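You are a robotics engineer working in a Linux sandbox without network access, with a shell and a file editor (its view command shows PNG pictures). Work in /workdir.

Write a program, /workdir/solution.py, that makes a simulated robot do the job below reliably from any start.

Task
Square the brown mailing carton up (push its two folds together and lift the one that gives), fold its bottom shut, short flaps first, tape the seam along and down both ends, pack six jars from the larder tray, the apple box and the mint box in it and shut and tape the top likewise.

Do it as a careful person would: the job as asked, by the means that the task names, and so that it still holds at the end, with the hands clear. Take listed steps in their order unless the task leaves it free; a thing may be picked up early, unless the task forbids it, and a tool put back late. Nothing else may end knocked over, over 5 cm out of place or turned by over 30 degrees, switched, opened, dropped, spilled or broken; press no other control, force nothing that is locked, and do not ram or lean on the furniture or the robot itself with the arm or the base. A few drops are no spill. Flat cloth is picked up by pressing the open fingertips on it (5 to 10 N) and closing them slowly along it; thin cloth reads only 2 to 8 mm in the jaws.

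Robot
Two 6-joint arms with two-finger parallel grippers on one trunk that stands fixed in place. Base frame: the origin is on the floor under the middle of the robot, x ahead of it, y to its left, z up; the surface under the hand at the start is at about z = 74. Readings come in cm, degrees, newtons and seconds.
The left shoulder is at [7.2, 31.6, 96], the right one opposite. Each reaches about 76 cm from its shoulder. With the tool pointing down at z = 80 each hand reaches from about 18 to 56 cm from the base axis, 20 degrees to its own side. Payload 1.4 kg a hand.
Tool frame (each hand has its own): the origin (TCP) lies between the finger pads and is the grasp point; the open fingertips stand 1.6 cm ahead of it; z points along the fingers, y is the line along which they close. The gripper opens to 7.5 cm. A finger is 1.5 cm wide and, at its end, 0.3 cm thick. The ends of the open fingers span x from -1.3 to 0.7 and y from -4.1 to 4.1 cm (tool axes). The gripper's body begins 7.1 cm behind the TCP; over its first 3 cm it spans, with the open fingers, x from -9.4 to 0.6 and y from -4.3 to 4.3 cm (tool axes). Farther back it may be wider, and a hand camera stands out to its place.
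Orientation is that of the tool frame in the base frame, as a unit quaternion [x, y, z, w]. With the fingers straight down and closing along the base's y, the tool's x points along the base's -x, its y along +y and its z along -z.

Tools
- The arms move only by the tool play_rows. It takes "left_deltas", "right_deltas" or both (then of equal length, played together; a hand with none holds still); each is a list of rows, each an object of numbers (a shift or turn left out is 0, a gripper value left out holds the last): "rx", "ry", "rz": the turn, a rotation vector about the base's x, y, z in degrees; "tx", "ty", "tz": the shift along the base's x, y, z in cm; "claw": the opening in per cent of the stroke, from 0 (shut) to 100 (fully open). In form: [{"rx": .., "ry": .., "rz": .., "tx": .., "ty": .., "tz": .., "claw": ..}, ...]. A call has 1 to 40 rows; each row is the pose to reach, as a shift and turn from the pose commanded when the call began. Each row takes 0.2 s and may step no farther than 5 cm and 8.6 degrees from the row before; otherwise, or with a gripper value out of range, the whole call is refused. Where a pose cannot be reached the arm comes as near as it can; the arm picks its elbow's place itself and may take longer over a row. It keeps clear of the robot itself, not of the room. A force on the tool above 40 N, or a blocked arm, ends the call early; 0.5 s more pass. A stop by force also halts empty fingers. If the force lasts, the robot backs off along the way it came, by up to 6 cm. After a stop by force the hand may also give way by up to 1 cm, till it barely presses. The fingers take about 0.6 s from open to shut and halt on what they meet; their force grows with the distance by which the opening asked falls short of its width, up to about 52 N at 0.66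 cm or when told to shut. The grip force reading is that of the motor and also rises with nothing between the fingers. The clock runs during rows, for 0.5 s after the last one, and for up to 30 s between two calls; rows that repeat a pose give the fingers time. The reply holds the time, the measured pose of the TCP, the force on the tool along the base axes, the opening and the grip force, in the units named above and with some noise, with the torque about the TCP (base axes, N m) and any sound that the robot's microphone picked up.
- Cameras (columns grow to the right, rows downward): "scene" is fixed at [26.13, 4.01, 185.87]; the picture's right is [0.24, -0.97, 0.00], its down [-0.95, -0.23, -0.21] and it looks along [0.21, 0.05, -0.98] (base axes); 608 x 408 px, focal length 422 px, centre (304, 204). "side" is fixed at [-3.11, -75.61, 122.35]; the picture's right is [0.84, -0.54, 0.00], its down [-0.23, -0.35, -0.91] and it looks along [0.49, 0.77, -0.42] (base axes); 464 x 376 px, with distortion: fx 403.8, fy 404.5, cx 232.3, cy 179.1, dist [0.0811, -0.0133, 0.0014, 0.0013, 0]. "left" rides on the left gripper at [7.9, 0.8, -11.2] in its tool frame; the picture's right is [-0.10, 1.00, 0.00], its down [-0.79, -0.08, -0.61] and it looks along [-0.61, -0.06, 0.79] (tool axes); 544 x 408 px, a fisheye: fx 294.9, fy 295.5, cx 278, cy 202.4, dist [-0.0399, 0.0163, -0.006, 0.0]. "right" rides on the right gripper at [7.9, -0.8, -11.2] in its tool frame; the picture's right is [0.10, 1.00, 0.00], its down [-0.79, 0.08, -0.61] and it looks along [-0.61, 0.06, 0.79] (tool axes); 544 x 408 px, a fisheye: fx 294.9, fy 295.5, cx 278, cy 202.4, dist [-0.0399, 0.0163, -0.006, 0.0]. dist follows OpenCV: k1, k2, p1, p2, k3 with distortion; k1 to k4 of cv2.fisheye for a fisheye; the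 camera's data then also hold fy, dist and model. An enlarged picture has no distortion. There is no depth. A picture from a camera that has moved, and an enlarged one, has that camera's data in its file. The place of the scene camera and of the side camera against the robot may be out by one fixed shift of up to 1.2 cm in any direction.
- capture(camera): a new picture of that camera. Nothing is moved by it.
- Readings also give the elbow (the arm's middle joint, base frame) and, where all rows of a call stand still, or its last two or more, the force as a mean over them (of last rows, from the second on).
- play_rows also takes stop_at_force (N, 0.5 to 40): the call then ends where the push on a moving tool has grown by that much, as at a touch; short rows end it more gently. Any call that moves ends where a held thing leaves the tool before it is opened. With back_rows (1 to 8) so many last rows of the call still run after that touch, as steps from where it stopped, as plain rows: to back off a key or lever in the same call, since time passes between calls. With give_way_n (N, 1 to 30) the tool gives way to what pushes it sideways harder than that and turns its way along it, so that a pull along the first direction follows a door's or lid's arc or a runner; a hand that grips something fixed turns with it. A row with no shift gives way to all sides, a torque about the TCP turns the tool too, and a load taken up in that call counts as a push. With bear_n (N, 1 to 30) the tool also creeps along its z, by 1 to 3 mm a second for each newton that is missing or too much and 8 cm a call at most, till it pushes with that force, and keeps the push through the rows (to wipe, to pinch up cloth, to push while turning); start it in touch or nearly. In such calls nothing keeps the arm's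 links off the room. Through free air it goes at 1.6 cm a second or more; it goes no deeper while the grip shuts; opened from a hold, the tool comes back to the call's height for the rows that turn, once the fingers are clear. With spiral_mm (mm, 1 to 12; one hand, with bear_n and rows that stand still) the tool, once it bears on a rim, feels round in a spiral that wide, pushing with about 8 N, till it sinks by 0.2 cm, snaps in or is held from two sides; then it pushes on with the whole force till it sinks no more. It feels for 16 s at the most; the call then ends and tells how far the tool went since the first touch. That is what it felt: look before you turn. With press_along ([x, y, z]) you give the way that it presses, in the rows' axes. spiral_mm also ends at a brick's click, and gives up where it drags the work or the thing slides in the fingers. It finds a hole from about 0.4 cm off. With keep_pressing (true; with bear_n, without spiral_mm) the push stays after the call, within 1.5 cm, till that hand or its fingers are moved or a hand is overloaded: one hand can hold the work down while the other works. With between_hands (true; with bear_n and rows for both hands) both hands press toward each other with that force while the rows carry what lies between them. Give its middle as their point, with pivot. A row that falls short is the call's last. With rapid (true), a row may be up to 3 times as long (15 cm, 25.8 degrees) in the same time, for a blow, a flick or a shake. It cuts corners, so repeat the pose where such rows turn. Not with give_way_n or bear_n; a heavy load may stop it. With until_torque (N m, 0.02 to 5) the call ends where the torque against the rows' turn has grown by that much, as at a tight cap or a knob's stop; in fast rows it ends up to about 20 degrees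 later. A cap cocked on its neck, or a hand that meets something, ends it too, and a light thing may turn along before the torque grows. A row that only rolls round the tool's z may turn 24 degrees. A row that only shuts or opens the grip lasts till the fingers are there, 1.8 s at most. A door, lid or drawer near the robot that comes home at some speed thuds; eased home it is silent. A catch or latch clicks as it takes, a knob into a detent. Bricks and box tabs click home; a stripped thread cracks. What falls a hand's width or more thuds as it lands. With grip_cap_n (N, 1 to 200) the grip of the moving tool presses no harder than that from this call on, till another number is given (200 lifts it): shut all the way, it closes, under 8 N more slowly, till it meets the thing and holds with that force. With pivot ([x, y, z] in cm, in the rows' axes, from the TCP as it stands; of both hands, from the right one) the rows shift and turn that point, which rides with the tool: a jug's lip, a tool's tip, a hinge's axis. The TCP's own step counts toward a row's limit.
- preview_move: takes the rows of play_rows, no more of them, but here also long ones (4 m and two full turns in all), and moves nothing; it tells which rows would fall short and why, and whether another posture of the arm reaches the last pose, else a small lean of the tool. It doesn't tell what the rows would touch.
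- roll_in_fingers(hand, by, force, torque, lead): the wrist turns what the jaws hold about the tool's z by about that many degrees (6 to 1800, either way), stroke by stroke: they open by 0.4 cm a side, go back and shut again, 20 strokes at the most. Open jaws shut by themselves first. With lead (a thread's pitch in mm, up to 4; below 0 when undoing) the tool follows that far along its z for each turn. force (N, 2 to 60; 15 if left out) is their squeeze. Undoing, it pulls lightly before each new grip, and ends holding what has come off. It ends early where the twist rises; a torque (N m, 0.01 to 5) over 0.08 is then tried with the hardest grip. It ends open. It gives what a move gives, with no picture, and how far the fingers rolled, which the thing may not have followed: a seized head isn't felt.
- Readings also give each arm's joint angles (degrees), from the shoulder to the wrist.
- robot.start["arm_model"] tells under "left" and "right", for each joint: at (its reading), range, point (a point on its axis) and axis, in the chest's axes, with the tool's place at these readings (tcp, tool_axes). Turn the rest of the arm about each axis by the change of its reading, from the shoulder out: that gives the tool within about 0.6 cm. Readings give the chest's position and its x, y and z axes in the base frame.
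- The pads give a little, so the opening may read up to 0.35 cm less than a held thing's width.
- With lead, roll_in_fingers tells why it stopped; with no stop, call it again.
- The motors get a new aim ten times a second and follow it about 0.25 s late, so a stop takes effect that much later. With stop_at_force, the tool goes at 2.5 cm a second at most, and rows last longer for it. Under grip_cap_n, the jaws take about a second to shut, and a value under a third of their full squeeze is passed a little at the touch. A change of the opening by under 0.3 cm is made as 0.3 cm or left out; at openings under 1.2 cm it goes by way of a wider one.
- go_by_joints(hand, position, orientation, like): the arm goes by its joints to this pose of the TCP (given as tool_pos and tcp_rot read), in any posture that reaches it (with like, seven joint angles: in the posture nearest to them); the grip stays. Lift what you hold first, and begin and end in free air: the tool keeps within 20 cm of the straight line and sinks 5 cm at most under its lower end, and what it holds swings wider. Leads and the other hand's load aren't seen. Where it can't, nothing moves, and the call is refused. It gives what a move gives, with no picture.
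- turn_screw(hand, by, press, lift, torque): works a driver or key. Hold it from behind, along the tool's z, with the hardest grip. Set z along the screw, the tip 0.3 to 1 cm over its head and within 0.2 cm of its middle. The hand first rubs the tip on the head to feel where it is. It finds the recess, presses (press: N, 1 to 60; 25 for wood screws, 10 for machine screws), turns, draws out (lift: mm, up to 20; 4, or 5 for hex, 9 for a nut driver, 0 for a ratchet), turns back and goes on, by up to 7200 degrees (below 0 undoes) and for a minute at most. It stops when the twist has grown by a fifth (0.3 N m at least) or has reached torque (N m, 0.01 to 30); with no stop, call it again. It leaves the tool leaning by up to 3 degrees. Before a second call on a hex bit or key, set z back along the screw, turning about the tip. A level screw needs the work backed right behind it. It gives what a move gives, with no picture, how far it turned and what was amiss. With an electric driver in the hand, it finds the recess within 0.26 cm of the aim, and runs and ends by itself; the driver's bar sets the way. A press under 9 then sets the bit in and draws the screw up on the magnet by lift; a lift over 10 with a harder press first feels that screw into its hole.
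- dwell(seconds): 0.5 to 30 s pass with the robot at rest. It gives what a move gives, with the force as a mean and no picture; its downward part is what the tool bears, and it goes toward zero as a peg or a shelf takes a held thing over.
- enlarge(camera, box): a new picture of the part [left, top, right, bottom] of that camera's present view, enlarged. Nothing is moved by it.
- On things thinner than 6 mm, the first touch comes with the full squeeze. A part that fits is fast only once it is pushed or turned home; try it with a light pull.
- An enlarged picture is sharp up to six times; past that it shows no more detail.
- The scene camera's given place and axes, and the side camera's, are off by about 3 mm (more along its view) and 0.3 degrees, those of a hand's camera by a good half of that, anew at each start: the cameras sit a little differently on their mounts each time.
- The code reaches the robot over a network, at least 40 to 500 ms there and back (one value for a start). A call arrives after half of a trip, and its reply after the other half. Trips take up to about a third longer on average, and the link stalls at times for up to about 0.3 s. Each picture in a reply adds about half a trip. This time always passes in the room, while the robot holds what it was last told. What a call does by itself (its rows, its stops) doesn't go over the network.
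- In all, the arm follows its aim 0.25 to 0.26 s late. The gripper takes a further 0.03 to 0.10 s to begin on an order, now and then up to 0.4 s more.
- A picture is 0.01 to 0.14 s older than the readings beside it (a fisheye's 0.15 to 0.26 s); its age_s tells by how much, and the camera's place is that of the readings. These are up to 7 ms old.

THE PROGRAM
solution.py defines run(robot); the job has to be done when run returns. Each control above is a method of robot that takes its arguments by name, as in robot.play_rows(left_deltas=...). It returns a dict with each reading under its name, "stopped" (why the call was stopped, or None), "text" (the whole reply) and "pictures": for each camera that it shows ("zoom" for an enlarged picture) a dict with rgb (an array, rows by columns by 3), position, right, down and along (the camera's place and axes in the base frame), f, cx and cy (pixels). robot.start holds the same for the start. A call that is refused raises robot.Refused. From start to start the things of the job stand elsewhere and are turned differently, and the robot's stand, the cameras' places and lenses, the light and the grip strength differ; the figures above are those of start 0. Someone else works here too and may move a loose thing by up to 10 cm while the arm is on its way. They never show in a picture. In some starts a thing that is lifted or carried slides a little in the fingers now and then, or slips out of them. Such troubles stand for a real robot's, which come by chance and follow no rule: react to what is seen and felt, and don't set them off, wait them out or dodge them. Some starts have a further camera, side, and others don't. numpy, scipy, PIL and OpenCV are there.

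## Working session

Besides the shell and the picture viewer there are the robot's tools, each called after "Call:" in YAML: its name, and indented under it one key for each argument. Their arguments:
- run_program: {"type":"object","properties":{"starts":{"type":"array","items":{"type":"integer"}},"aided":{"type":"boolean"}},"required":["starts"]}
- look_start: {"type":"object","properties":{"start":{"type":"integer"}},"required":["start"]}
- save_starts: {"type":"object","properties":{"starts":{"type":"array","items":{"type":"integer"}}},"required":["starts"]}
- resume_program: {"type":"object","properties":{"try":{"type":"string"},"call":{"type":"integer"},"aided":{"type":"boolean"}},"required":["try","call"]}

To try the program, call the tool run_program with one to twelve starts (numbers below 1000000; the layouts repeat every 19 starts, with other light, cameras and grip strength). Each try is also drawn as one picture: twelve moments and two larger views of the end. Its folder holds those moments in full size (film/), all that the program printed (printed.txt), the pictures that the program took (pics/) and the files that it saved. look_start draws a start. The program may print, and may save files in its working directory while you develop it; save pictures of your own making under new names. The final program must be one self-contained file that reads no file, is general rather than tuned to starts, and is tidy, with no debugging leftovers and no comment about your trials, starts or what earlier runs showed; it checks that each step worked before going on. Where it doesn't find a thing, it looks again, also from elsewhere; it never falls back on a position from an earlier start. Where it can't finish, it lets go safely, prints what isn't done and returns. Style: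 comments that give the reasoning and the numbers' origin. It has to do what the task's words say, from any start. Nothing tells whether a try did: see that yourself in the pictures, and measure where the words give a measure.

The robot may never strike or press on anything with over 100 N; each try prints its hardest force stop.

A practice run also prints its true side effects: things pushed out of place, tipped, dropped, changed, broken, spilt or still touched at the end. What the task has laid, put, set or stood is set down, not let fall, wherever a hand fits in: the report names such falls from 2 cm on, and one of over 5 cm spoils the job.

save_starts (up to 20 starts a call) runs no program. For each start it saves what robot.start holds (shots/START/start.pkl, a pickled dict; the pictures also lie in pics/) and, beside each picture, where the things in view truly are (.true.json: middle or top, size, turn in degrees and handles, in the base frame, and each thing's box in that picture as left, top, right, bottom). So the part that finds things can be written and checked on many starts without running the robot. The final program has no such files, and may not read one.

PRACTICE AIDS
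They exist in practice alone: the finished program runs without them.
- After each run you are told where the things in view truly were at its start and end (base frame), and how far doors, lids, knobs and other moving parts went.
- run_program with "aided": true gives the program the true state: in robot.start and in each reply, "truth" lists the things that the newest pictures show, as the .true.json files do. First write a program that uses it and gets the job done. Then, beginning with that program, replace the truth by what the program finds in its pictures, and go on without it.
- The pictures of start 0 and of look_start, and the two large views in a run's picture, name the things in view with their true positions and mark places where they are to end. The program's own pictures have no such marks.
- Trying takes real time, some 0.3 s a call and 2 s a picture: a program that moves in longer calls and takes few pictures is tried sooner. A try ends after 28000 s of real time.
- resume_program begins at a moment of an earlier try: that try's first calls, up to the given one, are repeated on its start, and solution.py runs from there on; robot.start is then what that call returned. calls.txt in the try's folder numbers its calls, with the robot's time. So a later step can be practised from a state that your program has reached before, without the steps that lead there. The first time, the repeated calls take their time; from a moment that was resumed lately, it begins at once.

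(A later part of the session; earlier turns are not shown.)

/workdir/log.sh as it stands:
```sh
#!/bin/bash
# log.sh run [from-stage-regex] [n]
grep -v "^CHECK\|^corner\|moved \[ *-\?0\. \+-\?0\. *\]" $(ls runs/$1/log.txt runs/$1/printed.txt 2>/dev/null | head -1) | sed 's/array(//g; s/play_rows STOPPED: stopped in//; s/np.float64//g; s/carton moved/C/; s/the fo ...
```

Call:
run_program:
  starts: [41,42,43,44,46,47,51,52,57,58]
  aided: true

```text
start 41: the program ran to its end; ended at 1133 s after 552 calls; force stops 0; side effects: none; picture: runs/059_start41/film.png
truly, at the start (base frame, cm): brown mailing carton middle [42.4, 1.3, 74.2], turned -78.0 degrees; jar middle [57.4, 30.7, 77.7], turned -90.0 degrees; brown mailing carton inside top [38.3, 0.4, 81.8], turned -78.0 degrees; jar middle [49.5, 22.3, 77.7], turned -99.0 degrees; jar middle [41.6, 22.3, 77.7], turned -90.0 degrees; jar middle [41.6, 30.7, 77.7], turned -99.0 degrees; jar middle [57.4, 22.3, 77.7], turned -81.0 degrees; jar middle [49.5, 30.7, 77.7], turned -81.0 degrees; apple box middle [48.6, -47.2, 77.6], turned -69.0 degrees; mint box middle [56.0, -47.6, 77.6], turned -59.0 degrees; brown mailing carton back bottom flap middle [37.0, -15.1, 75.1], turned to 0.0 degrees (shut 90.0, open 0.0); brown mailing carton front bottom flap middle [34.0, -0.5, 74.2], turned to 0.0 degrees (shut 90.0, open 0.0); brown mailing carton right bottom flap middle [38.0, -18.5, 74.4], turned to -0.0 degrees (shut 90.0, open 0.0); brown mailing carton left bottom flap middle [33.6, 3.1, 74.8], turned to 0.0 degrees (shut 90.0, open 0.0); brown mailing carton back wall middle [45.4, -13.4, 75.1], turned to 178.0 degrees (shut 90.0, open 0.0); brown mailing carton right wall middle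 [46.1, -16.9, 74.4], turned to 2.0 degrees (shut 90.0, open 0.0)
truly, at the end (base frame, cm): brown mailing carton middle [45.7, 6.1, 79.0], turned -41.0 degrees; jar middle [33.9, 0.4, 78.0], turned -36.0 degrees; brown mailing carton inside top [40.7, 0.3, 74.8], turned -41.0 degrees; jar middle [34.1, 5.3, 78.0], turned -153.0 degrees; jar middle [40.1, 6.9, 78.0], turned -109.0 degrees; jar middle [40.3, 1.3, 77.6], turned -118.0 degrees; jar middle [44.9, 3.1, 77.8], turned 36.0 degrees; jar middle [37.1, -3.3, 77.6], turned -126.0 degrees; apple box middle [58.1, -30.7, 75.7], turned -74.0 degrees; mint box middle [41.2, -4.1, 78.6], turned -96.0 degrees; red tape gun middle [53.1, -31.4, 80.3], turned 13.0 degrees; larder tray middle [49.5, 26.5, 74.7], turned -90.0 degrees; brown mailing carton left wall middle [32.4, 7.5, 79.0], turned to 88.3 degrees (shut 90.0, open 0.0); brown mailing carton left top flap middle [35.3, 5.0, 83.4], turned to 90.0 degrees (shut 90.0, open 0.0); brown mailing carton back wall middle [36.0, -5.8, 79.0], turned to 91.7 degrees (shut 90.0, open 0.0); brown mailing carton back top flap middle [38.5, -2.9, 83.8], turned to 90.3 degrees (shut 90.0, open 0.0)
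truly, parts that move: brown mailing carton back bottom flap turns from 90 (shut) to 0 (open) degrees: 0 at the start, -11.9 to 90.4 on the way, 90 at the end; brown mailing carton front bottom flap turns from 90 (shut) to 0 (open) degrees: 0 at the start, -1.1 to 90.3 on the way, 90 at the end; brown mailing carton right bottom flap turns from 90 (shut) to 0 (open) degrees: -0 at the start, -0 to 108.4 on the way, 89.7 at the end; brown mailing carton left bottom flap turns from 90 (shut) to 0 (open) degrees: 0 at the start, 0 to 106.6 on the way, 89.7 at the end; brown mailing carton back wall turns from 90 (shut) to 0 (open) degrees: 178 at the start, 45 to 178 on the way, 91.7 at the end; brown mailing carton right wall turns from 90 (shut) to 0 (open) degrees: 2 at the start, 2 to 135 on the way, 88.3 at the end; brown mailing carton right top flap turns from 90 (shut) to 0 (open) degrees: -0 at the start, -0 to 162.2 on the way, 137.9 at the end; brown mailing carton back top flap turns from 90 (shut) to 0 (open) degrees: 0 at the start, -1.4 to 90.3 on the way, 90.3 at the end
DONE up to return_gun

start 42: the program ran to its end; ended at 352 s after 191 calls; force stops 3, the hardest at 56 N; side effects: pc carton left bottom is still touched; pc carton back bottom is still touched; picture: runs/059_start42/film.png
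truly, at the start (base frame, cm): brown mailing carton middle [46.8, -1.4, 74.2], turned -110.0 degrees; jar middle [54.5, 17.3, 77.7], turned -99.0 degrees; brown mailing carton inside top [42.8, 0.0, 81.8], turned -110.0 degrees; jar middle [54.5, 25.7, 77.7], turned -81.0 degrees; jar middle [62.4, 17.3, 77.7], turned -81.0 degrees; jar middle [62.4, 25.7, 77.7], turned -90.0 degrees; jar middle [46.6, 25.7, 77.7], turned -99.0 degrees; jar middle [46.6, 17.3, 77.7], turned -90.0 degrees; apple box middle [48.8, -52.2, 77.6], turned -100.0 degrees; mint box middle [63.3, -55.7, 77.6], turned -74.0 degrees; brown mailing carton back bottom flap middle [33.6, -12.6, 75.1], turned to 0.0 degrees (shut 90.0, open 0.0); brown mailing carton right bottom flap middle [32.7, -16.0, 74.4], turned to -0.0 degrees (shut 90.0, open 0.0); brown mailing carton back wall middle [41.7, -15.5, 75.1], turned to 178.0 degrees (shut 90.0, open 0.0); brown mailing carton right wall middle [40.5, -18.9, 74.4], turned to 2.0 degrees (shut 90.0, open 0.0); brown mailing carton front bottom flap middle [38.7, 1.5, 74.2], turned to 0.0 degrees (shut 90.0, open 0.0); brown mailing carton left bottom flap middle [40.2, 4.7, 74.8], turned to 0.0 degrees (shut 90.0, open 0.0)
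truly, at the end (base frame, cm): brown mailing carton middle [31.9, -10.6, 86.4], turned -45.0 degrees; jar middle [54.5, 17.3, 77.7], turned -99.0 degrees; brown mailing carton inside top [37.3, -5.1, 90.6], turned -45.0 degrees; jar middle [54.5, 25.7, 77.7], turned -81.0 degrees; jar middle [62.4, 17.3, 77.7], turned -81.0 degrees; jar middle [62.4, 25.7, 77.7], turned -90.0 degrees; jar middle [46.6, 25.7, 77.7], turned -99.0 degrees; jar middle [46.6, 17.3, 77.7], turned -90.0 degrees; apple box middle [48.8, -52.2, 77.6], turned -100.0 degrees; mint box middle [63.3, -55.7, 77.6], turned -74.0 degrees; brown mailing carton left bottom flap middle [32.1, 0.1, 90.9], turned to 88.8 degrees (shut 90.0, open 0.0); brown mailing carton back bottom flap middle [40.2, -2.1, 92.7], turned to 67.4 degrees (shut 90.0, open 0.0); brown mailing carton left wall middle [29.4, 2.8, 86.4], turned to 90.1 degrees (shut 90.0, open 0.0); brown mailing carton back wall middle [42.7, 0.4, 86.4], turned to 89.9 degrees (shut 90.0, open 0.0); brown mailing carton front bottom flap middle [33.9, -8.5, 93.8], turned to 47.8 degrees (shut 90.0, open 0.0); brown mailing carton left top flap middle [29.4, 2.7, 78.1], turned to 0.9 degrees (shut 90.0, open 0.0)
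truly, parts that move: brown mailing carton back bottom flap turns from 90 (shut) to 0 (open) degrees: 0 at the start, -10.6 to 90.4 on the way, 67.4 at the end; brown mailing carton right bottom flap turns from 90 (shut) to 0 (open) degrees: -0 at the start, -0 to 109.2 on the way, 88.2 at the end; brown mailing carton back wall turns from 90 (shut) to 0 (open) degrees: 178 at the start, 45 to 178 on the way, 89.9 at the end; brown mailing carton right wall turns from 90 (shut) to 0 (open) degrees: 2 at the start, 2 to 135 on the way, 90.4 at the end; brown mailing carton front bottom flap turns from 90 (shut) to 0 (open) degrees: 0 at the start, 0 to 90.3 on the way, 47.8 at the end; brown mailing carton left bottom flap turns from 90 (shut) to 0 (open) degrees: 0 at the start, 0 to 108.6 on the way, 88.8 at the end; brown mailing carton right top flap turns from 90 (shut) to 0 (open) degrees: -0 at the start, -0 to 0.1 on the way, 0.1 at the end; brown mailing carton back top flap turns from 90 (shut) to 0 (open) degrees: 0 at the start, 0 to 0 on the way, 0 at the end
FAILED tape the tape gun is out of reach

start 43: the program ran to its end; ended at 570 s after 333 calls; force stops 0; side effects: pc carton front top is still touched; picture: runs/059_start43/film.png
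truly, at the start (base frame, cm): brown mailing carton middle [49.6, 19.0, 74.2], turned -90.0 degrees; jar middle [62.4, 45.7, 77.7], turned -90.0 degrees; brown mailing carton inside top [45.4, 19.0, 81.8], turned -90.0 degrees; jar middle [54.5, 45.7, 77.7], turned -81.0 degrees; jar middle [46.6, 45.7, 77.7], turned -99.0 degrees; jar middle [54.5, 37.3, 77.7], turned -99.0 degrees; jar middle [46.6, 37.3, 77.7], turned -90.0 degrees; jar middle [62.4, 37.3, 77.7], turned -81.0 degrees; apple box middle [47.6, -33.5, 77.6], turned -109.0 degrees; mint box middle [61.1, -35.3, 77.6], turned -93.0 degrees; brown mailing carton back bottom flap middle [40.9, 4.0, 75.1], turned to 0.0 degrees (shut 90.0, open 0.0); brown mailing carton right bottom flap middle [41.3, 0.5, 74.4], turned to -0.0 degrees (shut 90.0, open 0.0); brown mailing carton back wall middle [49.6, 4.0, 75.1], turned to 178.0 degrees (shut 90.0, open 0.0); brown mailing carton front bottom flap middle [41.0, 19.0, 74.2], turned to 0.0 degrees (shut 90.0, open 0.0); brown mailing carton left bottom flap middle [41.4, 22.5, 74.8], turned to 0.0 degrees (shut 90.0, open 0.0); brown mailing carton left wall middle [49.6, 22.5, 74.8], turned to 2.0 degrees (shut 90.0, open 0.0)
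truly, at the end (base frame, cm): brown mailing carton middle [39.9, -5.3, 79.0], turned -90.0 degrees; jar middle [27.9, -0.8, 78.0], turned -83.0 degrees; brown mailing carton inside top [32.2, -5.2, 74.8], turned -90.0 degrees; jar middle [31.4, 3.0, 78.0], turned 160.0 degrees; jar middle [36.6, -0.7, 78.0], turned -143.0 degrees; jar middle [32.3, -4.4, 77.8], turned -72.0 degrees; jar middle [64.6, 24.2, 76.5], turned -112.0 degrees; jar middle [62.4, 45.7, 77.7], turned -90.0 degrees; apple box middle [47.6, -33.5, 77.6], turned -109.0 degrees; mint box middle [61.1, -35.3, 77.6], turned -93.0 degrees; brown mailing carton front top flap middle [37.1, -5.3, 86.4], turned to 46.3 degrees (shut 90.0, open 0.0); brown mailing carton right top flap middle [32.2, -16.6, 87.2], turned to -0.0 degrees (shut 90.0, open 0.0); brown mailing carton right wall middle [32.2, -16.6, 79.0], turned to 88.6 degrees (shut 90.0, open 0.0); brown mailing carton front bottom flap middle [36.1, -5.3, 74.2], turned to 90.0 degrees (shut 90.0, open 0.0); brown mailing carton back top flap middle [24.7, -5.6, 87.6], turned to 3.2 degrees (shut 90.0, open 0.0); brown mailing carton right bottom flap middle [32.1, -12.8, 74.5], turned to 89.7 degrees (shut 90.0, open 0.0)
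truly, parts that move: brown mailing carton back bottom flap turns from 90 (shut) to 0 (open) degrees: 0 at the start, -12.2 to 90.4 on the way, 90.1 at the end; brown mailing carton right bottom flap turns from 90 (shut) to 0 (open) degrees: -0 at the start, -0 to 110.1 on the way, 89.7 at the end; brown mailing carton back wall turns from 90 (shut) to 0 (open) degrees: 178 at the start, 45 to 178 on the way, 91.4 at the end; brown mailing carton front bottom flap turns from 90 (shut) to 0 (open) degrees: 0 at the start, 0 to 90.3 on the way, 90 at the end; brown mailing carton left bottom flap turns from 90 (shut) to 0 (open) degrees: 0 at the start, 0 to 106.6 on the way, 89.8 at the end; brown mailing carton left wall turns from 90 (shut) to 0 (open) degrees: 2 at the start, 2 to 103.1 on the way, 88.6 at the end; brown mailing carton left top flap turns from 90 (shut) to 0 (open) degrees: 0 at the start, -0.9 to 1.5 on the way, -0.9 at the end; brown mailing carton front top flap turns from 90 (shut) to 0 (open) degrees: 0 at the start, -10.3 to 58.5 on the way, 46.3 at the end
FAILED pack the jar 3 does not go into the carton

start 44: the program ran to its end; ended at 896 s after 466 calls; force stops 0; side effects: none; picture: runs/059_start44/film.png
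truly, at the start (base frame, cm): brown mailing carton middle [42.8, -9.6, 74.2], turned -96.0 degrees; jar middle [49.5, 25.7, 77.7], turned -81.0 degrees; brown mailing carton inside top [38.6, -9.1, 81.9], turned -96.0 degrees; jar middle [49.5, 17.3, 77.7], turned -99.0 degrees; jar middle [57.4, 17.3, 77.7], turned -81.0 degrees; jar middle [41.6, 17.3, 77.7], turned -90.0 degrees; jar middle [41.6, 25.7, 77.7], turned -99.0 degrees; jar middle [57.4, 25.7, 77.7], turned -90.0 degrees; apple box middle [43.9, -52.3, 77.6], turned -83.0 degrees; mint box middle [55.2, -54.7, 77.6], turned -69.0 degrees; brown mailing carton back bottom flap middle [32.6, -23.5, 75.1], turned to 0.0 degrees (shut 90.0, open 0.0); brown mailing carton front bottom flap middle [34.2, -8.6, 74.2], turned to 0.0 degrees (shut 90.0, open 0.0); brown mailing carton left bottom flap middle [35.0, -5.2, 74.9], turned to 0.0 degrees (shut 90.0, open 0.0); brown mailing carton right bottom flap middle [32.6, -27.1, 74.4], turned to -0.0 degrees (shut 90.0, open 0.0); brown mailing carton back wall middle [41.1, -24.5, 75.1], turned to 178.0 degrees (shut 90.0, open 0.0); brown mailing carton left wall middle [43.2, -6.1, 74.9], turned to 2.0 degrees (shut 90.0, open 0.0)
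truly, at the end (base frame, cm): brown mailing carton middle [44.7, 0.9, 79.0], turned -52.0 degrees; jar middle [32.2, -2.9, 78.0], turned -43.0 degrees; brown mailing carton inside top [38.6, -3.8, 74.8], turned -52.0 degrees; jar middle [32.9, 2.3, 78.0], turned -162.0 degrees; jar middle [39.3, 2.5, 78.0], turned -105.0 degrees; jar middle [38.1, -3.0, 77.6], turned -127.0 degrees; jar middle [43.3, -2.3, 77.8], turned -110.0 degrees; jar middle [35.8, -7.5, 77.6], turned -144.0 degrees; apple box middle [45.3, -8.3, 78.3], turned -50.0 degrees; mint box middle [39.7, -11.6, 78.3], turned -104.0 degrees; brown mailing carton right top flap middle [43.2, -9.7, 83.4], turned to 90.0 degrees (shut 90.0, open 0.0); brown mailing carton back wall middle [32.6, -8.6, 79.0], turned to 90.6 degrees (shut 90.0, open 0.0); brown mailing carton back top flap middle [35.6, -6.3, 83.8], turned to 90.3 degrees (shut 90.0, open 0.0); brown mailing carton right wall middle [45.5, -12.7, 79.0], turned to 89.4 degrees (shut 90.0, open 0.0); larder tray middle [49.5, 21.5, 74.7], turned -90.0 degrees; red tape gun middle [57.3, -34.6, 76.9], turned -2.0 degrees
truly, parts that move: brown mailing carton back bottom flap turns from 90 (shut) to 0 (open) degrees: 0 at the start, -11.2 to 90.4 on the way, 90 at the end; brown mailing carton front bottom flap turns from 90 (shut) to 0 (open) degrees: 0 at the start, 0 to 90.3 on the way, 90.1 at the end; brown mailing carton left bottom flap turns from 90 (shut) to 0 (open) degrees: 0 at the start, 0 to 101 on the way, 89.7 at the end; brown mailing carton right bottom flap turns from 90 (shut) to 0 (open) degrees: -0 at the start, -0 to 107.2 on the way, 89.7 at the end; brown mailing carton back wall turns from 90 (shut) to 0 (open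) degrees: 178 at the start, 45 to 178 on the way, 90.6 at the end; brown mailing carton left wall turns from 90 (shut) to 0 (open) degrees: 2 at the start, 2 to 135 on the way, 89.4 at the end; brown mailing carton right wall turns from 90 (shut) to 0 (open) degrees: 2 at the start, 2 to 135 on the way, 89.4 at the end; brown mailing carton right top flap turns from 90 (shut) to 0 (open) degrees: -0 at the start, -0 to 100.6 on the way, 90 at the end
DONE up to return_gun

start 46: the program ran to its end; ended at 842 s after 443 calls; force stops 0; side effects: none; picture: runs/059_start46/film.png
truly, at the start (base frame, cm): brown mailing carton middle [35.2, 3.1, 74.2], turned -93.0 degrees; jar middle [31.6, 30.7, 77.7], turned -99.0 degrees; brown mailing carton inside top [31.0, 3.3, 81.8], turned -93.0 degrees; jar middle [39.5, 22.3, 77.7], turned -99.0 degrees; jar middle [47.4, 30.7, 77.7], turned -90.0 degrees; jar middle [31.6, 22.3, 77.7], turned -90.0 degrees; jar middle [39.5, 30.7, 77.7], turned -81.0 degrees; jar middle [47.4, 22.3, 77.7], turned -81.0 degrees; apple box middle [36.4, -50.4, 77.6], turned -95.0 degrees; mint box middle [47.8, -47.2, 77.6], turned -88.0 degrees; brown mailing carton back bottom flap middle [25.7, -11.4, 75.1], turned to 0.0 degrees (shut 90.0, open 0.0); larder tray middle [39.5, 26.5, 74.7], turned -90.0 degrees; brown mailing carton back wall middle [34.3, -11.9, 75.1], turned to 178.0 degrees (shut 90.0, open 0.0); brown mailing carton right bottom flap middle [25.8, -14.9, 74.4], turned to -0.0 degrees (shut 90.0, open 0.0); brown mailing carton front bottom flap middle [26.5, 3.6, 74.2], turned to 0.0 degrees (shut 90.0, open 0.0); brown mailing carton left bottom flap middle [27.1, 7.1, 74.8],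 turned to 0.0 degrees (shut 90.0, open 0.0)
truly, at the end (base frame, cm): brown mailing carton middle [46.7, 3.3, 79.0], turned -48.0 degrees; jar middle [34.8, -1.2, 78.0], turned -36.0 degrees; brown mailing carton inside top [41.0, -1.9, 74.8], turned -48.0 degrees; jar middle [34.9, 4.1, 78.0], turned -156.0 degrees; jar middle [41.2, 4.4, 78.0], turned -173.0 degrees; jar middle [40.8, -1.0, 77.6], turned -143.0 degrees; jar middle [45.7, 0.2, 77.8], turned 143.0 degrees; jar middle [38.6, -5.5, 77.8], turned -44.0 degrees; apple box middle [48.1, -5.4, 78.3], turned -45.0 degrees; mint box middle [42.8, -9.4, 78.3], turned -99.0 degrees; red tape gun middle [40.2, -29.5, 76.9], turned -2.0 degrees; larder tray middle [39.5, 26.5, 74.7], turned -90.0 degrees; brown mailing carton left wall middle [33.4, 6.4, 79.0], turned to 89.9 degrees (shut 90.0, open 0.0); brown mailing carton back wall middle [35.3, -7.0, 79.0], turned to 90.1 degrees (shut 90.0, open 0.0); brown mailing carton back top flap middle [38.1, -4.5, 83.8], turned to 90.3 degrees (shut 90.0, open 0.0); brown mailing carton left top flap middle [36.0, 3.6, 83.4], turned to 90.0 degrees (shut 90.0, open 0.0)
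truly, parts that move: brown mailing carton back bottom flap turns from 90 (shut) to 0 (open) degrees: 0 at the start, -11.4 to 90.4 on the way, 90 at the end; brown mailing carton back wall turns from 90 (shut) to 0 (open) degrees: 178 at the start, 45 to 178 on the way, 90.1 at the end; brown mailing carton right bottom flap turns from 90 (shut) to 0 (open) degrees: -0 at the start, -0 to 107 on the way, 89.7 at the end; brown mailing carton front bottom flap turns from 90 (shut) to 0 (open) degrees: 0 at the start, -0.5 to 90.3 on the way, 90.1 at the end; brown mailing carton left bottom flap turns from 90 (shut) to 0 (open) degrees: 0 at the start, 0 to 105.6 on the way, 89.7 at the end; brown mailing carton right top flap turns from 90 (shut) to 0 (open) degrees: -0 at the start, -0 to 100.7 on the way, 90 at the end; brown mailing carton right wall turns from 90 (shut) to 0 (open) degrees: 2 at the start, 2 to 135 on the way, 89.9 at the end; brown mailing carton back top flap turns from 90 (shut) to 0 (open) degrees: 0 at the start, -0.7 to 90.3 on the way, 90.3 at the end
DONE up to return_gun

start 47: the program ran to its end; ended at 1126 s after 602 calls; force stops 0; side effects: none; picture: runs/059_start47/film.png
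truly, at the start (base frame, cm): jar middle [59.5, 35.7, 77.7], turned -81.0 degrees; brown mailing carton inside top [48.2, 9.7, 81.8], turned -113.0 degrees; jar middle [67.4, 27.3, 77.7], turned -81.0 degrees; jar middle [67.4, 35.7, 77.7], turned -90.0 degrees; jar middle [51.6, 27.3, 77.7], turned -90.0 degrees; jar middle [51.6, 35.7, 77.7], turned -99.0 degrees; jar middle [59.5, 27.3, 77.7], turned -99.0 degrees; apple box middle [52.4, -44.8, 77.6], turned -84.0 degrees; mint box middle [67.8, -44.9, 77.6], turned -117.0 degrees; brown mailing carton back bottom flap middle [38.3, -2.4, 75.1], turned to 0.0 degrees (shut 90.0, open 0.0); brown mailing carton right bottom flap middle [37.3, -5.8, 74.4], turned to -0.0 degrees (shut 90.0, open 0.0); brown mailing carton right wall middle [44.9, -9.0, 74.4], turned to 2.0 degrees (shut 90.0, open 0.0); brown mailing carton back wall middle [46.3, -5.8, 75.1], turned to 178.0 degrees (shut 90.0, open 0.0); brown mailing carton front bottom flap middle [44.1, 11.4, 74.2], turned to 0.0 degrees (shut 90.0, open 0.0); brown mailing carton right top flap middle [52.5, -12.2, 74.4], turned to -0.0 degrees (shut 90.0, open 0.0); brown mailing carton back top flap middle [54.2, -9.1, 75.1], turned to 0.0 degrees (shut 90.0, open 0.0)
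truly, at the end (base frame, cm): brown mailing carton middle [48.9, 6.3, 79.0], turned -47.0 degrees; jar middle [36.6, 1.6, 78.0], turned -9.0 degrees; brown mailing carton inside top [43.2, 1.1, 74.8], turned -47.0 degrees; jar middle [36.9, 6.8, 78.0], turned -113.0 degrees; jar middle [43.5, 7.5, 78.0], turned -70.0 degrees; jar middle [42.8, 2.0, 77.6], turned -17.0 degrees; jar middle [47.6, 3.2, 77.8], turned -123.0 degrees; jar middle [40.8, -2.6, 77.8], turned 72.0 degrees; apple box middle [50.3, -2.7, 78.3], turned -44.0 degrees; mint box middle [45.3, -6.7, 78.3], turned 82.0 degrees; red tape gun middle [38.6, -43.2, 76.9], turned 60.0 degrees; brown mailing carton left wall middle [35.7, 9.3, 79.0], turned to 89.4 degrees (shut 90.0, open 0.0); brown mailing carton left top flap middle [38.3, 6.5, 83.4], turned to 90.0 degrees (shut 90.0, open 0.0); larder tray middle [59.5, 31.5, 74.7], turned -90.0 degrees; brown mailing carton right wall middle [50.8, -7.2, 79.0], turned to 89.4 degrees (shut 90.0, open 0.0); brown mailing carton back wall middle [37.6, -4.2, 79.0], turned to 90.6 degrees (shut 90.0, open 0.0)
truly, parts that move: brown mailing carton back bottom flap turns from 90 (shut) to 0 (open) degrees: 0 at the start, -10.5 to 90.4 on the way, 90 at the end; brown mailing carton right bottom flap turns from 90 (shut) to 0 (open) degrees: -0 at the start, -0 to 106.4 on the way, 89.7 at the end; brown mailing carton right wall turns from 90 (shut) to 0 (open) degrees: 2 at the start, 2 to 135 on the way, 89.4 at the end; brown mailing carton back wall turns from 90 (shut) to 0 (open) degrees: 178 at the start, 45 to 178 on the way, 90.6 at the end; brown mailing carton front bottom flap turns from 90 (shut) to 0 (open) degrees: 0 at the start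, -1.2 to 90.3 on the way, 90.1 at the end; brown mailing carton right top flap turns from 90 (shut) to 0 (open) degrees: -0 at the start, -0 to 100.8 on the way, 90 at the end; brown mailing carton back top flap turns from 90 (shut) to 0 (open) degrees: 0 at the start, -1.4 to 90.3 on the way, 90.3 at the end; brown mailing carton left bottom flap turns from 90 (shut) to 0 (open) degrees: 0 at the start, 0 to 104.6 on the way, 89.7 at the end
FAILED tape the tape does not hold the flaps

start 51: the program ran to its end; ended at 954 s after 450 calls; force stops 0; side effects: none; picture: runs/059_start51/film.png
truly, at the start (base frame, cm): brown mailing carton middle [43.8, 6.1, 74.2], turned -67.0 degrees; jar middle [49.5, 32.3, 77.7], turned -99.0 degrees; brown mailing carton inside top [39.9, 4.4, 81.9], turned -67.0 degrees; jar middle [41.6, 32.3, 77.7], turned -90.0 degrees; jar middle [57.4, 32.3, 77.7], turned -81.0 degrees; jar middle [41.6, 40.7, 77.7], turned -99.0 degrees; jar middle [57.4, 40.7, 77.7], turned -90.0 degrees; jar middle [49.5, 40.7, 77.7], turned -81.0 degrees; apple box middle [44.9, -39.4, 77.6], turned -81.0 degrees; mint box middle [57.8, -40.6, 77.6], turned -71.0 degrees; brown mailing carton front bottom flap middle [35.8, 2.7, 74.2], turned to 0.0 degrees (shut 90.0, open 0.0); brown mailing carton left bottom flap middle [34.8, 6.1, 74.8], turned to 0.0 degrees (shut 90.0, open 0.0); brown mailing carton back bottom flap middle [41.7, -11.1, 75.1], turned to 0.3 degrees (shut 90.0, open 0.0); brown mailing carton right bottom flap middle [43.4, -14.1, 74.4], turned to -0.0 degrees (shut 90.0, open 0.0); brown mailing carton left wall middle [42.4, 9.3, 74.8], turned to 2.0 degrees (shut 90.0, open 0.0); brown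 mailing carton back wall middle [49.6, -7.7, 75.1], turned to 178.0 degrees (shut 90.0, open 0.0)
truly, at the end (base frame, cm): brown mailing carton middle [45.8, 3.3, 79.0], turned -47.0 degrees; jar middle [33.7, -1.4, 78.0], turned -37.0 degrees; brown mailing carton inside top [40.1, -1.9, 74.8], turned -47.0 degrees; jar middle [34.1, 3.7, 78.0], turned -156.0 degrees; jar middle [40.4, 4.4, 78.0], turned -119.0 degrees; jar middle [39.6, -1.2, 77.6], turned -122.0 degrees; jar middle [44.4, 0.3, 77.8], turned -113.0 degrees; jar middle [37.7, -5.8, 77.6], turned 62.0 degrees; apple box middle [47.0, -5.9, 78.3], turned -44.0 degrees; mint box middle [41.9, -9.5, 78.3], turned -99.0 degrees; larder tray middle [49.5, 36.5, 74.7], turned -90.0 degrees; brown mailing carton back wall middle [34.6, -7.2, 79.0], turned to 90.8 degrees (shut 90.0, open 0.0); brown mailing carton back top flap middle [37.4, -4.7, 83.8], turned to 90.3 degrees (shut 90.0, open 0.0); brown mailing carton right top flap middle [45.1, -7.4, 83.4], turned to 90.0 degrees (shut 90.0, open 0.0); red tape gun middle [54.3, -23.0, 76.9], turned -8.0 degrees; brown mailing carton left wall middle [32.6, 6.3, 79.0], turned to 89.2 degrees (shut 90.0, open 0.0)
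truly, parts that move: brown mailing carton front bottom flap turns from 90 (shut) to 0 (open) degrees: 0 at the start, -0.9 to 90.3 on the way, 90.1 at the end; brown mailing carton left bottom flap turns from 90 (shut) to 0 (open) degrees: 0 at the start, 0 to 105.3 on the way, 89.7 at the end; brown mailing carton back bottom flap turns from 90 (shut) to 0 (open) degrees: 0.3 at the start, -11.3 to 90.4 on the way, 90 at the end; brown mailing carton right bottom flap turns from 90 (shut) to 0 (open) degrees: -0 at the start, -0 to 108.4 on the way, 89.7 at the end; brown mailing carton left wall turns from 90 (shut) to 0 (open) degrees: 2 at the start, 2 to 135 on the way, 89.2 at the end; brown mailing carton back wall turns from 90 (shut) to 0 (open) degrees: 178 at the start, 45 to 178 on the way, 90.8 at the end; brown mailing carton left top flap turns from 90 (shut) to 0 (open) degrees: 0 at the start, -1 to 100.2 on the way, 90 at the end; brown mailing carton right wall turns from 90 (shut) to 0 (open) degrees: 2 at the start, 2 to 92 on the way, 89.2 at the end
DONE up to return_gun

start 52: the program ran to its end; ended at 903 s after 459 calls; force stops 0; side effects: none; picture: runs/059_start52/film.png
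truly, at the start (base frame, cm): jar middle [49.5, 45.7, 77.7], turned -81.0 degrees; brown mailing carton inside top [43.8, 17.5, 81.8], turned -90.0 degrees; jar middle [41.6, 37.3, 77.7], turned -90.0 degrees; jar middle [49.5, 37.3, 77.7], turned -99.0 degrees; jar middle [57.4, 45.7, 77.7], turned -90.0 degrees; jar middle [57.4, 37.3, 77.7], turned -81.0 degrees; jar middle [41.6, 45.7, 77.7], turned -99.0 degrees; apple box middle [45.5, -33.0, 77.6], turned -90.0 degrees; mint box middle [56.5, -33.0, 77.6], turned -90.0 degrees; brown mailing carton back bottom flap middle [39.4, 2.5, 75.1], turned to 0.0 degrees (shut 90.0, open 0.0); brown mailing carton right bottom flap middle [39.8, -1.0, 74.4], turned to -0.0 degrees (shut 90.0, open 0.0); brown mailing carton front bottom flap middle [39.4, 17.5, 74.2], turned to 0.0 degrees (shut 90.0, open 0.0); brown mailing carton back wall middle [48.1, 2.5, 75.1], turned to 178.0 degrees (shut 90.0, open 0.0); brown mailing carton right wall middle [48.0, -1.0, 74.4], turned to 2.0 degrees (shut 90.0, open 0.0); brown mailing carton left bottom flap middle [39.8, 21.0, 74.8], turned to 0.0 degrees (shut 90.0, open 0.0); brown mailing carton left wall middle [48.1, 21.0, 74.8], turned to 2.0 degrees (shut 90.0, open 0.0)
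truly, at the end (base frame, cm): brown mailing carton middle [45.9, 2.8, 79.0], turned -51.0 degrees; jar middle [33.3, -1.8, 78.0], turned -47.0 degrees; brown mailing carton inside top [40.0, -2.1, 74.8], turned -51.0 degrees; jar middle [34.5, 3.8, 78.0], turned -151.0 degrees; jar middle [40.7, 4.0, 78.0], turned -101.0 degrees; jar middle [39.5, -1.6, 77.6], turned -143.0 degrees; jar middle [44.9, -0.4, 77.9], turned -4.0 degrees; jar middle [37.1, -6.4, 77.8], turned 55.0 degrees; apple box middle [46.8, -6.4, 78.3], turned -48.0 degrees; mint box middle [41.7, -10.2, 78.3], turned -103.0 degrees; larder tray middle [49.5, 41.5, 74.7], turned -90.0 degrees; brown mailing carton back wall middle [34.2, -7.2, 79.0], turned to 91.3 degrees (shut 90.0, open 0.0); brown mailing carton right top flap middle [44.7, -7.9, 83.4], turned to 90.0 degrees (shut 90.0, open 0.0); brown mailing carton back top flap middle [37.2, -4.7, 83.8], turned to 90.3 degrees (shut 90.0, open 0.0); brown mailing carton left wall middle [33.0, 6.5, 79.0], turned to 88.7 degrees (shut 90.0, open 0.0); brown mailing carton right wall middle [47.2, -10.8, 79.0], turned to 88.7 degrees (shut 90.0, open 0.0)
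truly, parts that move: brown mailing carton back bottom flap turns from 90 (shut) to 0 (open) degrees: 0 at the start, -11.2 to 90.4 on the way, 90 at the end; brown mailing carton right bottom flap turns from 90 (shut) to 0 (open) degrees: -0 at the start, -0 to 108.3 on the way, 89.7 at the end; brown mailing carton front bottom flap turns from 90 (shut) to 0 (open) degrees: 0 at the start, 0 to 90.3 on the way, 90.1 at the end; brown mailing carton back wall turns from 90 (shut) to 0 (open) degrees: 178 at the start, 45 to 178 on the way, 91.3 at the end; brown mailing carton right wall turns from 90 (shut) to 0 (open) degrees: 2 at the start, 2 to 135 on the way, 88.7 at the end; brown mailing carton left bottom flap turns from 90 (shut) to 0 (open) degrees: 0 at the start, 0 to 106.6 on the way, 89.7 at the end; brown mailing carton left wall turns from 90 (shut) to 0 (open) degrees: 2 at the start, 2 to 101.1 on the way, 88.7 at the end; brown mailing carton left top flap turns from 90 (shut) to 0 (open) degrees: 0 at the start, -0.2 to 98.7 on the way, 90 at the end
DONE up to return_gun

start 57: the program ran to its end; ended at 1082 s after 470 calls; force stops 0; side effects: none; picture: runs/059_start57/film.png
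truly, at the start (base frame, cm): brown mailing carton middle [41.0, 13.6, 74.2], turned -87.0 degrees; jar middle [36.6, 40.7, 77.7], turned -99.0 degrees; brown mailing carton inside top [36.8, 13.4, 81.8], turned -87.0 degrees; jar middle [44.5, 32.3, 77.7], turned -99.0 degrees; jar middle [52.4, 40.7, 77.7], turned -90.0 degrees; jar middle [44.5, 40.7, 77.7], turned -81.0 degrees; jar middle [52.4, 32.3, 77.7], turned -81.0 degrees; jar middle [36.6, 32.3, 77.7], turned -90.0 degrees; apple box middle [39.9, -38.1, 77.6], turned -88.0 degrees; mint box middle [54.3, -39.4, 77.6], turned -67.0 degrees; brown mailing carton back bottom flap middle [33.2, -1.8, 75.1], turned to 0.0 degrees (shut 90.0, open 0.0); brown mailing carton right bottom flap middle [33.7, -5.3, 74.4], turned to -0.0 degrees (shut 90.0, open 0.0); larder tray middle [44.5, 36.5, 74.7], turned -90.0 degrees; brown mailing carton back wall middle [41.8, -1.3, 75.1], turned to 178.0 degrees (shut 90.0, open 0.0); brown mailing carton front bottom flap middle [32.4, 13.2, 74.2], turned to 0.0 degrees (shut 90.0, open 0.0); brown mailing carton right wall middle [42.0, -4.9, 74.4], turned to 2.0 degrees (shut 90.0, open 0.0)
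truly, at the end (base frame, cm): brown mailing carton middle [46.9, 4.9, 79.0], turned -45.0 degrees; jar middle [34.8, -0.3, 78.0], turned -43.0 degrees; brown mailing carton inside top [41.5, -0.6, 74.8], turned -45.0 degrees; jar middle [35.1, 4.6, 78.0], turned -148.0 degrees; jar middle [41.4, 5.5, 78.0], turned -174.0 degrees; jar middle [40.9, 0.0, 77.6], turned -139.0 degrees; jar middle [45.6, 1.6, 77.8], turned -164.0 degrees; jar middle [38.8, -4.6, 77.8], turned 29.0 degrees; apple box middle [48.4, -4.1, 78.3], turned -42.0 degrees; mint box middle [43.4, -8.1, 78.3], turned -96.0 degrees; larder tray middle [44.5, 36.5, 74.7], turned -90.0 degrees; red tape gun middle [47.8, -21.2, 76.9], turned 7.0 degrees; brown mailing carton back wall middle [36.0, -6.0, 79.0], turned to 89.7 degrees (shut 90.0, open 0.0); brown mailing carton left wall middle [33.5, 7.3, 79.0], turned to 90.3 degrees (shut 90.0, open 0.0); brown mailing carton back top flap middle [38.7, -3.3, 83.8], turned to 90.3 degrees (shut 90.0, open 0.0); brown mailing carton left top flap middle [36.2, 4.6, 83.4], turned to 90.0 degrees (shut 90.0, open 0.0)
truly, parts that move: brown mailing carton back bottom flap turns from 90 (shut) to 0 (open) degrees: 0 at the start, -11.3 to 90.4 on the way, 90 at the end; brown mailing carton right bottom flap turns from 90 (shut) to 0 (open) degrees: -0 at the start, -0 to 108.3 on the way, 89.7 at the end; brown mailing carton back wall turns from 90 (shut) to 0 (open) degrees: 178 at the start, 45 to 178 on the way, 89.7 at the end; brown mailing carton front bottom flap turns from 90 (shut) to 0 (open) degrees: 0 at the start, -0.1 to 90.3 on the way, 90 at the end; brown mailing carton right wall turns from 90 (shut) to 0 (open) degrees: 2 at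 the start, 2 to 135 on the way, 90.3 at the end; brown mailing carton left wall turns from 90 (shut) to 0 (open) degrees: 2 at the start, 2 to 103.2 on the way, 90.3 at the end; brown mailing carton left bottom flap turns from 90 (shut) to 0 (open) degrees: 0 at the start, 0 to 106.7 on the way, 89.7 at the end; brown mailing carton left top flap turns from 90 (shut) to 0 (open) degrees: 0 at the start, -1.1 to 97.3 on the way, 90 at the end
DONE up to return_gun

start 58: the program ran to its end; ended at 343 s after 165 calls; force stops 2, the hardest at 62 N; side effects: pc carton back bottom is still touched; picture: runs/059_start58/film.png
truly, at the start (base frame, cm): brown mailing carton middle [49.0, -10.9, 74.2], turned -113.0 degrees; jar middle [46.6, 17.3, 77.7], turned -90.0 degrees; brown mailing carton inside top [45.1, -9.3, 81.9], turned -113.0 degrees; jar middle [62.4, 17.3, 77.7], turned -81.0 degrees; jar middle [62.4, 25.7, 77.7], turned -90.0 degrees; jar middle [46.6, 25.7, 77.7], turned -99.0 degrees; jar middle [54.5, 25.7, 77.7], turned -81.0 degrees; jar middle [54.5, 17.3, 77.7], turned -99.0 degrees; apple box middle [48.6, -54.3, 77.6], turned -89.0 degrees; mint box middle [64.2, -55.4, 77.6], turned -102.0 degrees; brown mailing carton back bottom flap middle [35.2, -21.4, 75.1], turned to 0.0 degrees (shut 90.0, open 0.0); brown mailing carton right bottom flap middle [34.2, -24.8, 74.4], turned to -0.0 degrees (shut 90.0, open 0.0); brown mailing carton front bottom flap middle [41.0, -7.6, 74.2], turned to 0.0 degrees (shut 90.0, open 0.0); brown mailing carton back wall middle [43.2, -24.8, 75.1], turned to 178.0 degrees (shut 90.0, open 0.0); brown mailing carton left bottom flap middle [42.7, -4.5, 74.9], turned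 to 0.0 degrees (shut 90.0, open 0.0); brown mailing carton right wall middle [41.8, -28.0, 74.4], turned to 2.0 degrees (shut 90.0, open 0.0)
truly, at the end (base frame, cm): brown mailing carton middle [35.0, -12.9, 86.4], turned -48.0 degrees; jar middle [46.6, 17.3, 77.7], turned -90.0 degrees; brown mailing carton inside top [40.7, -7.8, 90.6], turned -48.0 degrees; jar middle [62.4, 17.3, 77.7], turned -81.0 degrees; jar middle [62.4, 25.7, 77.7], turned -90.0 degrees; jar middle [46.6, 25.7, 77.7], turned -99.0 degrees; jar middle [54.5, 25.7, 77.7], turned -81.0 degrees; jar middle [54.5, 17.3, 77.7], turned -99.0 degrees; apple box middle [48.7, -54.4, 77.6], turned -90.0 degrees; mint box middle [64.2, -55.4, 77.6], turned -102.0 degrees; brown mailing carton left bottom flap middle [35.8, -2.3, 91.0], turned to 87.3 degrees (shut 90.0, open 0.0); brown mailing carton back bottom flap middle [44.1, -4.8, 93.4], turned to 55.1 degrees (shut 90.0, open 0.0); red tape gun middle [36.3, -59.0, 76.9], turned 59.0 degrees; brown mailing carton left wall middle [33.3, 0.6, 86.4], turned to 89.8 degrees (shut 90.0, open 0.0); brown mailing carton front bottom flap middle [37.2, -10.9, 93.6], turned to 50.6 degrees (shut 90.0, open 0.0); brown mailing carton back wall middle [46.5, -2.7, 86.4], turned to 90.2 degrees (shut 90.0, open 0.0)
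truly, parts that move: brown mailing carton back bottom flap turns from 90 (shut) to 0 (open) degrees: 0 at the start, -11.4 to 90.4 on the way, 55.1 at the end; brown mailing carton right bottom flap turns from 90 (shut) to 0 (open) degrees: -0 at the start, -0 to 110.2 on the way, 90 at the end; brown mailing carton front bottom flap turns from 90 (shut) to 0 (open) degrees: 0 at the start, -1.3 to 90.3 on the way, 50.6 at the end; brown mailing carton back wall turns from 90 (shut) to 0 (open) degrees: 178 at the start, 45 to 178 on the way, 90.2 at the end; brown mailing carton left bottom flap turns from 90 (shut) to 0 (open) degrees: 0 at the start, 0 to 106.6 on the way, 87.3 at the end; brown mailing carton right wall turns from 90 (shut) to 0 (open) degrees: 2 at the start, 2 to 135 on the way, 88.6 at the end; brown mailing carton back top flap turns from 90 (shut) to 0 (open) degrees: 0.3 at the start, 0.3 to 0.3 on the way, 0.3 at the end; brown mailing carton right top flap turns from 90 (shut) to 0 (open) degrees: -0 at the start, -0 to -0 on the way, -0 at the end
FAILED tape the tape gun is out of reach
```

```bash
cd /workdir
for s in 42 58; do echo "#### $s"; ./log.sh 059_start$s "===== 6" 40 | cut -c1-170; done
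```

```text
#### 42
===== 6 tape call 145 t 266
[147] 273s search gun fisheye ('moved', [-0.11, -0.19])) ('err', [ 0.17, -0.32,  0.  ]), 1.7)
  [152] | heard: thud
[153] 286s C [0.  0.7 0. ] -0.6 at [42.4 -5.6] 135 flaps [90, None, 90, 90] skew -2 fit 0.3
[154] 286s held gun off in tool [nan nan nan] tilt None gap 1.64
  [155]  row 1 (right hand): the held thing left the tool; the commanded pose is now the
[155] 287s roller (-13.55, -5) [ 6.46  1.44 -4.07]
  [156]  row 5 (left hand): passed its limit at 56 N (the readings
[156] 289s roller (-13.55, -5) [-0.82  0.7  -0.1 ]
  [157]  row 5 (left hand): the arm was blocked (hand on something outside); the command
[157] 291s roller (-13.55, -5) [-3.59 -0.52  1.84]
  [158]  row 5 (left hand): the arm was blocked (hand on something outside); the command
[158] 292s roller (-13.55, -5) [-0.38  0.01  0.25]
  [159]  row 6 (left hand): the arm was blocked (hand on something outside); the command
[159] 294s roller (-12.55, -4.4) [-0.57 -0.89 -0.58]
  [160]  row 7 (left hand): the arm was blocked (hand on something outside); the command
[160] 296s roller (-13.55, -5) [-4.32 -1.78 -1.52]
  [161]  row 6 (left hand): the arm was blocked (hand on something outside); the command
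[161] 298s roller (-12.55, -4.4) [-1.43 -1.19 -0.72]
  [162]  row 7 (left hand): the arm was blocked (hand on something outside); the command
[162] 300s roller (-13.55, -5) [-4.89 -2.03 -1.68]
  [163]  row 6 (left hand): the arm was blocked (hand on something outside); the command
[163] 302s roller (-12.55, -4.4) [-1.91 -1.39 -0.74]
  [164]  row 6 (left hand): passed its limit at 40 N (the readings
[164] 304s roller (-13.55, -5) [-7.1  -2.96 -1.77]
  [165]  row 6 (left hand): passed its limit at 41 N (the readings
[165] 305s roller (-16.0, -5) [-2.03 -0.28 -1.43]
[169] 315s roller (-6, 8) [ 0.95  0.25 -2.26]
[171] 322s held gun off in tool [nan nan nan] tilt None gap 0.0
[177] 333s C [2.9 2.1 0. ] -2.5 at [38.9 -5.1] 132 flaps [None, 87, None, None] skew -0 fit 0.0
[177] 333s strip False 1.6
[179] 337s C [-0. -0.  0.] 0.2 at [38.9 -5. ] 132 flaps [88, 87, 52, 42] skew 0 fit 0.1
[183] 342s search gun fisheye NONE 
[185] 347s search gun scene NONE 
[187] 349s search gun scene NONE 
[189] 351s search gun scene ('moved', [42.05, 28.66])) 
FAILED tape the tape gun is out of reach
[191] T : C [31.9, -10.6, 86.4] yaw -45 tilt 90; backB=67; backW=90; frontB=48; leftB=89; leftT=1; leftW=90
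#### 58
===== 6 tape call 151 t 315
[153] 322s search gun fisheye ('moved', [-0.07, -0.1 ])) ('err', [-0.09, -0.13,  0.  ]), 1.6)
  [157]  row 7 (right hand): the held thing left the tool; the commanded pose is now the
  [158]  row 5 (left hand): passed its limit at 62 N (the readings
  [159]  row 6 (left hand): passed its limit at 46 N (the readings
  [160]  row 6 (left hand): the arm was blocked (hand on something outside); the command
[161] 338s search gun fisheye ('moved', [ 1.37, -8.15])) ('err', [ 0.1 , -0.18,  0.  ]), 3.1)
  [162]  row 6 (left hand): the arm was blocked (hand on something outside); the command
[163] 341s search gun fisheye ('moved', [6.94, 7.14])) ('err', [7.04, 6.96, 0.  ]), -76.0)
FAILED tape the tape gun is out of reach
[165] T : C [35.0, -12.9, 86.4] yaw -48 tilt 90; backB=55; backW=90; frontB=51; leftB=87; leftW=90; red tape gun [36.3, -59.0, 76.9] yaw 59 tilt 0
```

```bash
cd /workdir && for s in 41 43 47; do echo "#### $s"; grep -E "held|STOPPED|blocked|strip|FAILED|thud|=====|leant|nearer|NONE|\| [^h]" runs/059_start$s/log.txt | grep -v "off in tool \[ *-\?0\.[0-9]\? \+-\?0\.[0-9]\? \+-\?0\.[0-5]\? *\]\|===== [0-5] \|left the tool.*XX" | sed 's/play_rows STOPPED: stopped in//' | cut -c1-140; done
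```

```text
#### 41
  [144]  row 9 (left hand): the held thing left the tool; the commanded pose is now the 
  [145]  row 3 (left hand): the held thing left the tool; the commanded pose is now the 
===== 6 tape call 164 t 319
[203] 412s strip True 1.0
===== 7 turn_over call 204 t 413
===== 8 pack call 231 t 478
  [254]  row 4 (left hand): the held thing left the tool; the commanded pose is now the 
[331] 674s nearer [56.   21.99 81.  ] 2.27
[362] 735s nearer [ 48.   -47.74  81.2 ] 2.24
  [377]  row 9 (right hand): the held thing left the tool; the commanded pose is now the
  [377] | heard: thud
[378] 766s held apple box off in tool [ 2.1  0.2 22.7] tilt 90 gap 1.36
  [401]  row 3 (right hand): the force on the tool changed by as much as was asked; the 
[411] 828s nearer [ 54.  -47.6  81.2] 1.8
===== 9 fold call 436 t 877
  [449]  row 9 (left hand): the held thing left the tool; the commanded pose is now the 
  [449] | the right forearm leant on something, up to 7 N
  [450]  row 5 (left hand): the held thing left the tool; the commanded pose is now the 
===== 10 tape call 469 t 946
[493] 1002s strip False 1.0
[535] 1095s strip True 1.0
===== 11 return_gun call 536 t 1097
  [545]  row 9 (right hand): the force on the tool changed by as much as was asked; the 
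#### 43
[44] 54s search gun fisheye NONE 
  [130]  row 7 (left hand): the held thing left the tool; the commanded pose is now the 
===== 6 tape call 149 t 260
[189] 341s strip True 1.0
===== 7 turn_over call 190 t 342
===== 8 pack call 217 t 399
[291] 513s nearer [58.   36.28 81.  ] 2.17
  [306]  row 5 (left hand): the held thing left the tool; the commanded pose is now the 
  [306] | heard: thud
[307] 534s held jar 3 off in tool [ 4.6  5.  15.6] tilt 90 gap 0.0
  [309]  row 5 (left hand): the force on the tool changed by as much as was asked; the c
[309] 542s blocked [-4.78 -0.9   4.48]
  [313]  row 5 (left hand): the force on the tool changed by as much as was asked; the c
[313] 547s blocked [-3.07 -0.2   4.23]
  [317]  row 5 (left hand): the force on the tool changed by as much as was asked; the c
[317] 552s blocked [-4.31 -1.45  4.67]
  [321]  row 5 (left hand): the force on the tool changed by as much as was asked; the c
[321] 558s blocked [-3.93 -0.66  4.63]
  [325]  row 5 (left hand): the force on the tool changed by as much as was asked; the c
[325] 563s blocked [-3.45 -1.9   4.52]
  [329]  row 4 (left hand): the force on the tool changed by as much as was asked; the c
[329] 569s blocked [-2.2  -1.19  4.61]
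FAILED pack the jar 3 does not go into the carton
#### 47
[40] 76s search gun fisheye NONE 
  [126]  row 5 (left hand): the held thing left the tool; the commanded pose is now the 
  [127]  row 2 (left hand): the held thing left the tool; the commanded pose is now the 
===== 6 tape call 146 t 284
[155] 302s held gun off in tool [-0.3 -0.   2.9] tilt 107 gap 2.18
[157] 307s held gun off in tool [-0.  -0.2  2.6] tilt 18 gap 2.18
[197] 385s held gun off in tool [ 1.9 -0.1  0. ] tilt 3 gap 2.18
[203] 396s strip True 1.0
===== 7 turn_over call 204 t 397
===== 8 pack call 231 t 454
  [237]  row 4 (left hand): the held thing left the tool; the commanded pose is now the 
[296] 560s nearer [56.   35.85 81.  ] 2.03
[326] 609s nearer [56.   35.79 81.  ] 2.55
[356] 661s nearer [56.   27.52 81.  ] 2.05
[410] 758s nearer [ 58.   -39.03  81.2 ] 1.6
[412] 762s held mint box off in tool [ 0.4  0.1 -0.7] tilt 0 gap 5.51
===== 9 fold call 436 t 806
  [455]  row 5 (left hand): the held thing left the tool; the commanded pose is now the 
===== 10 tape call 474 t 878
[476] 883s search gun fisheye NONE 
[487] 903s held gun off in tool [-0.3 -0.   0.6] tilt 94 gap 2.18
[516] 963s strip False 1.0
[558] 1045s strip False 1.0
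[600] 1126s strip False 1.0
FAILED tape the tape does not hold the flaps
```

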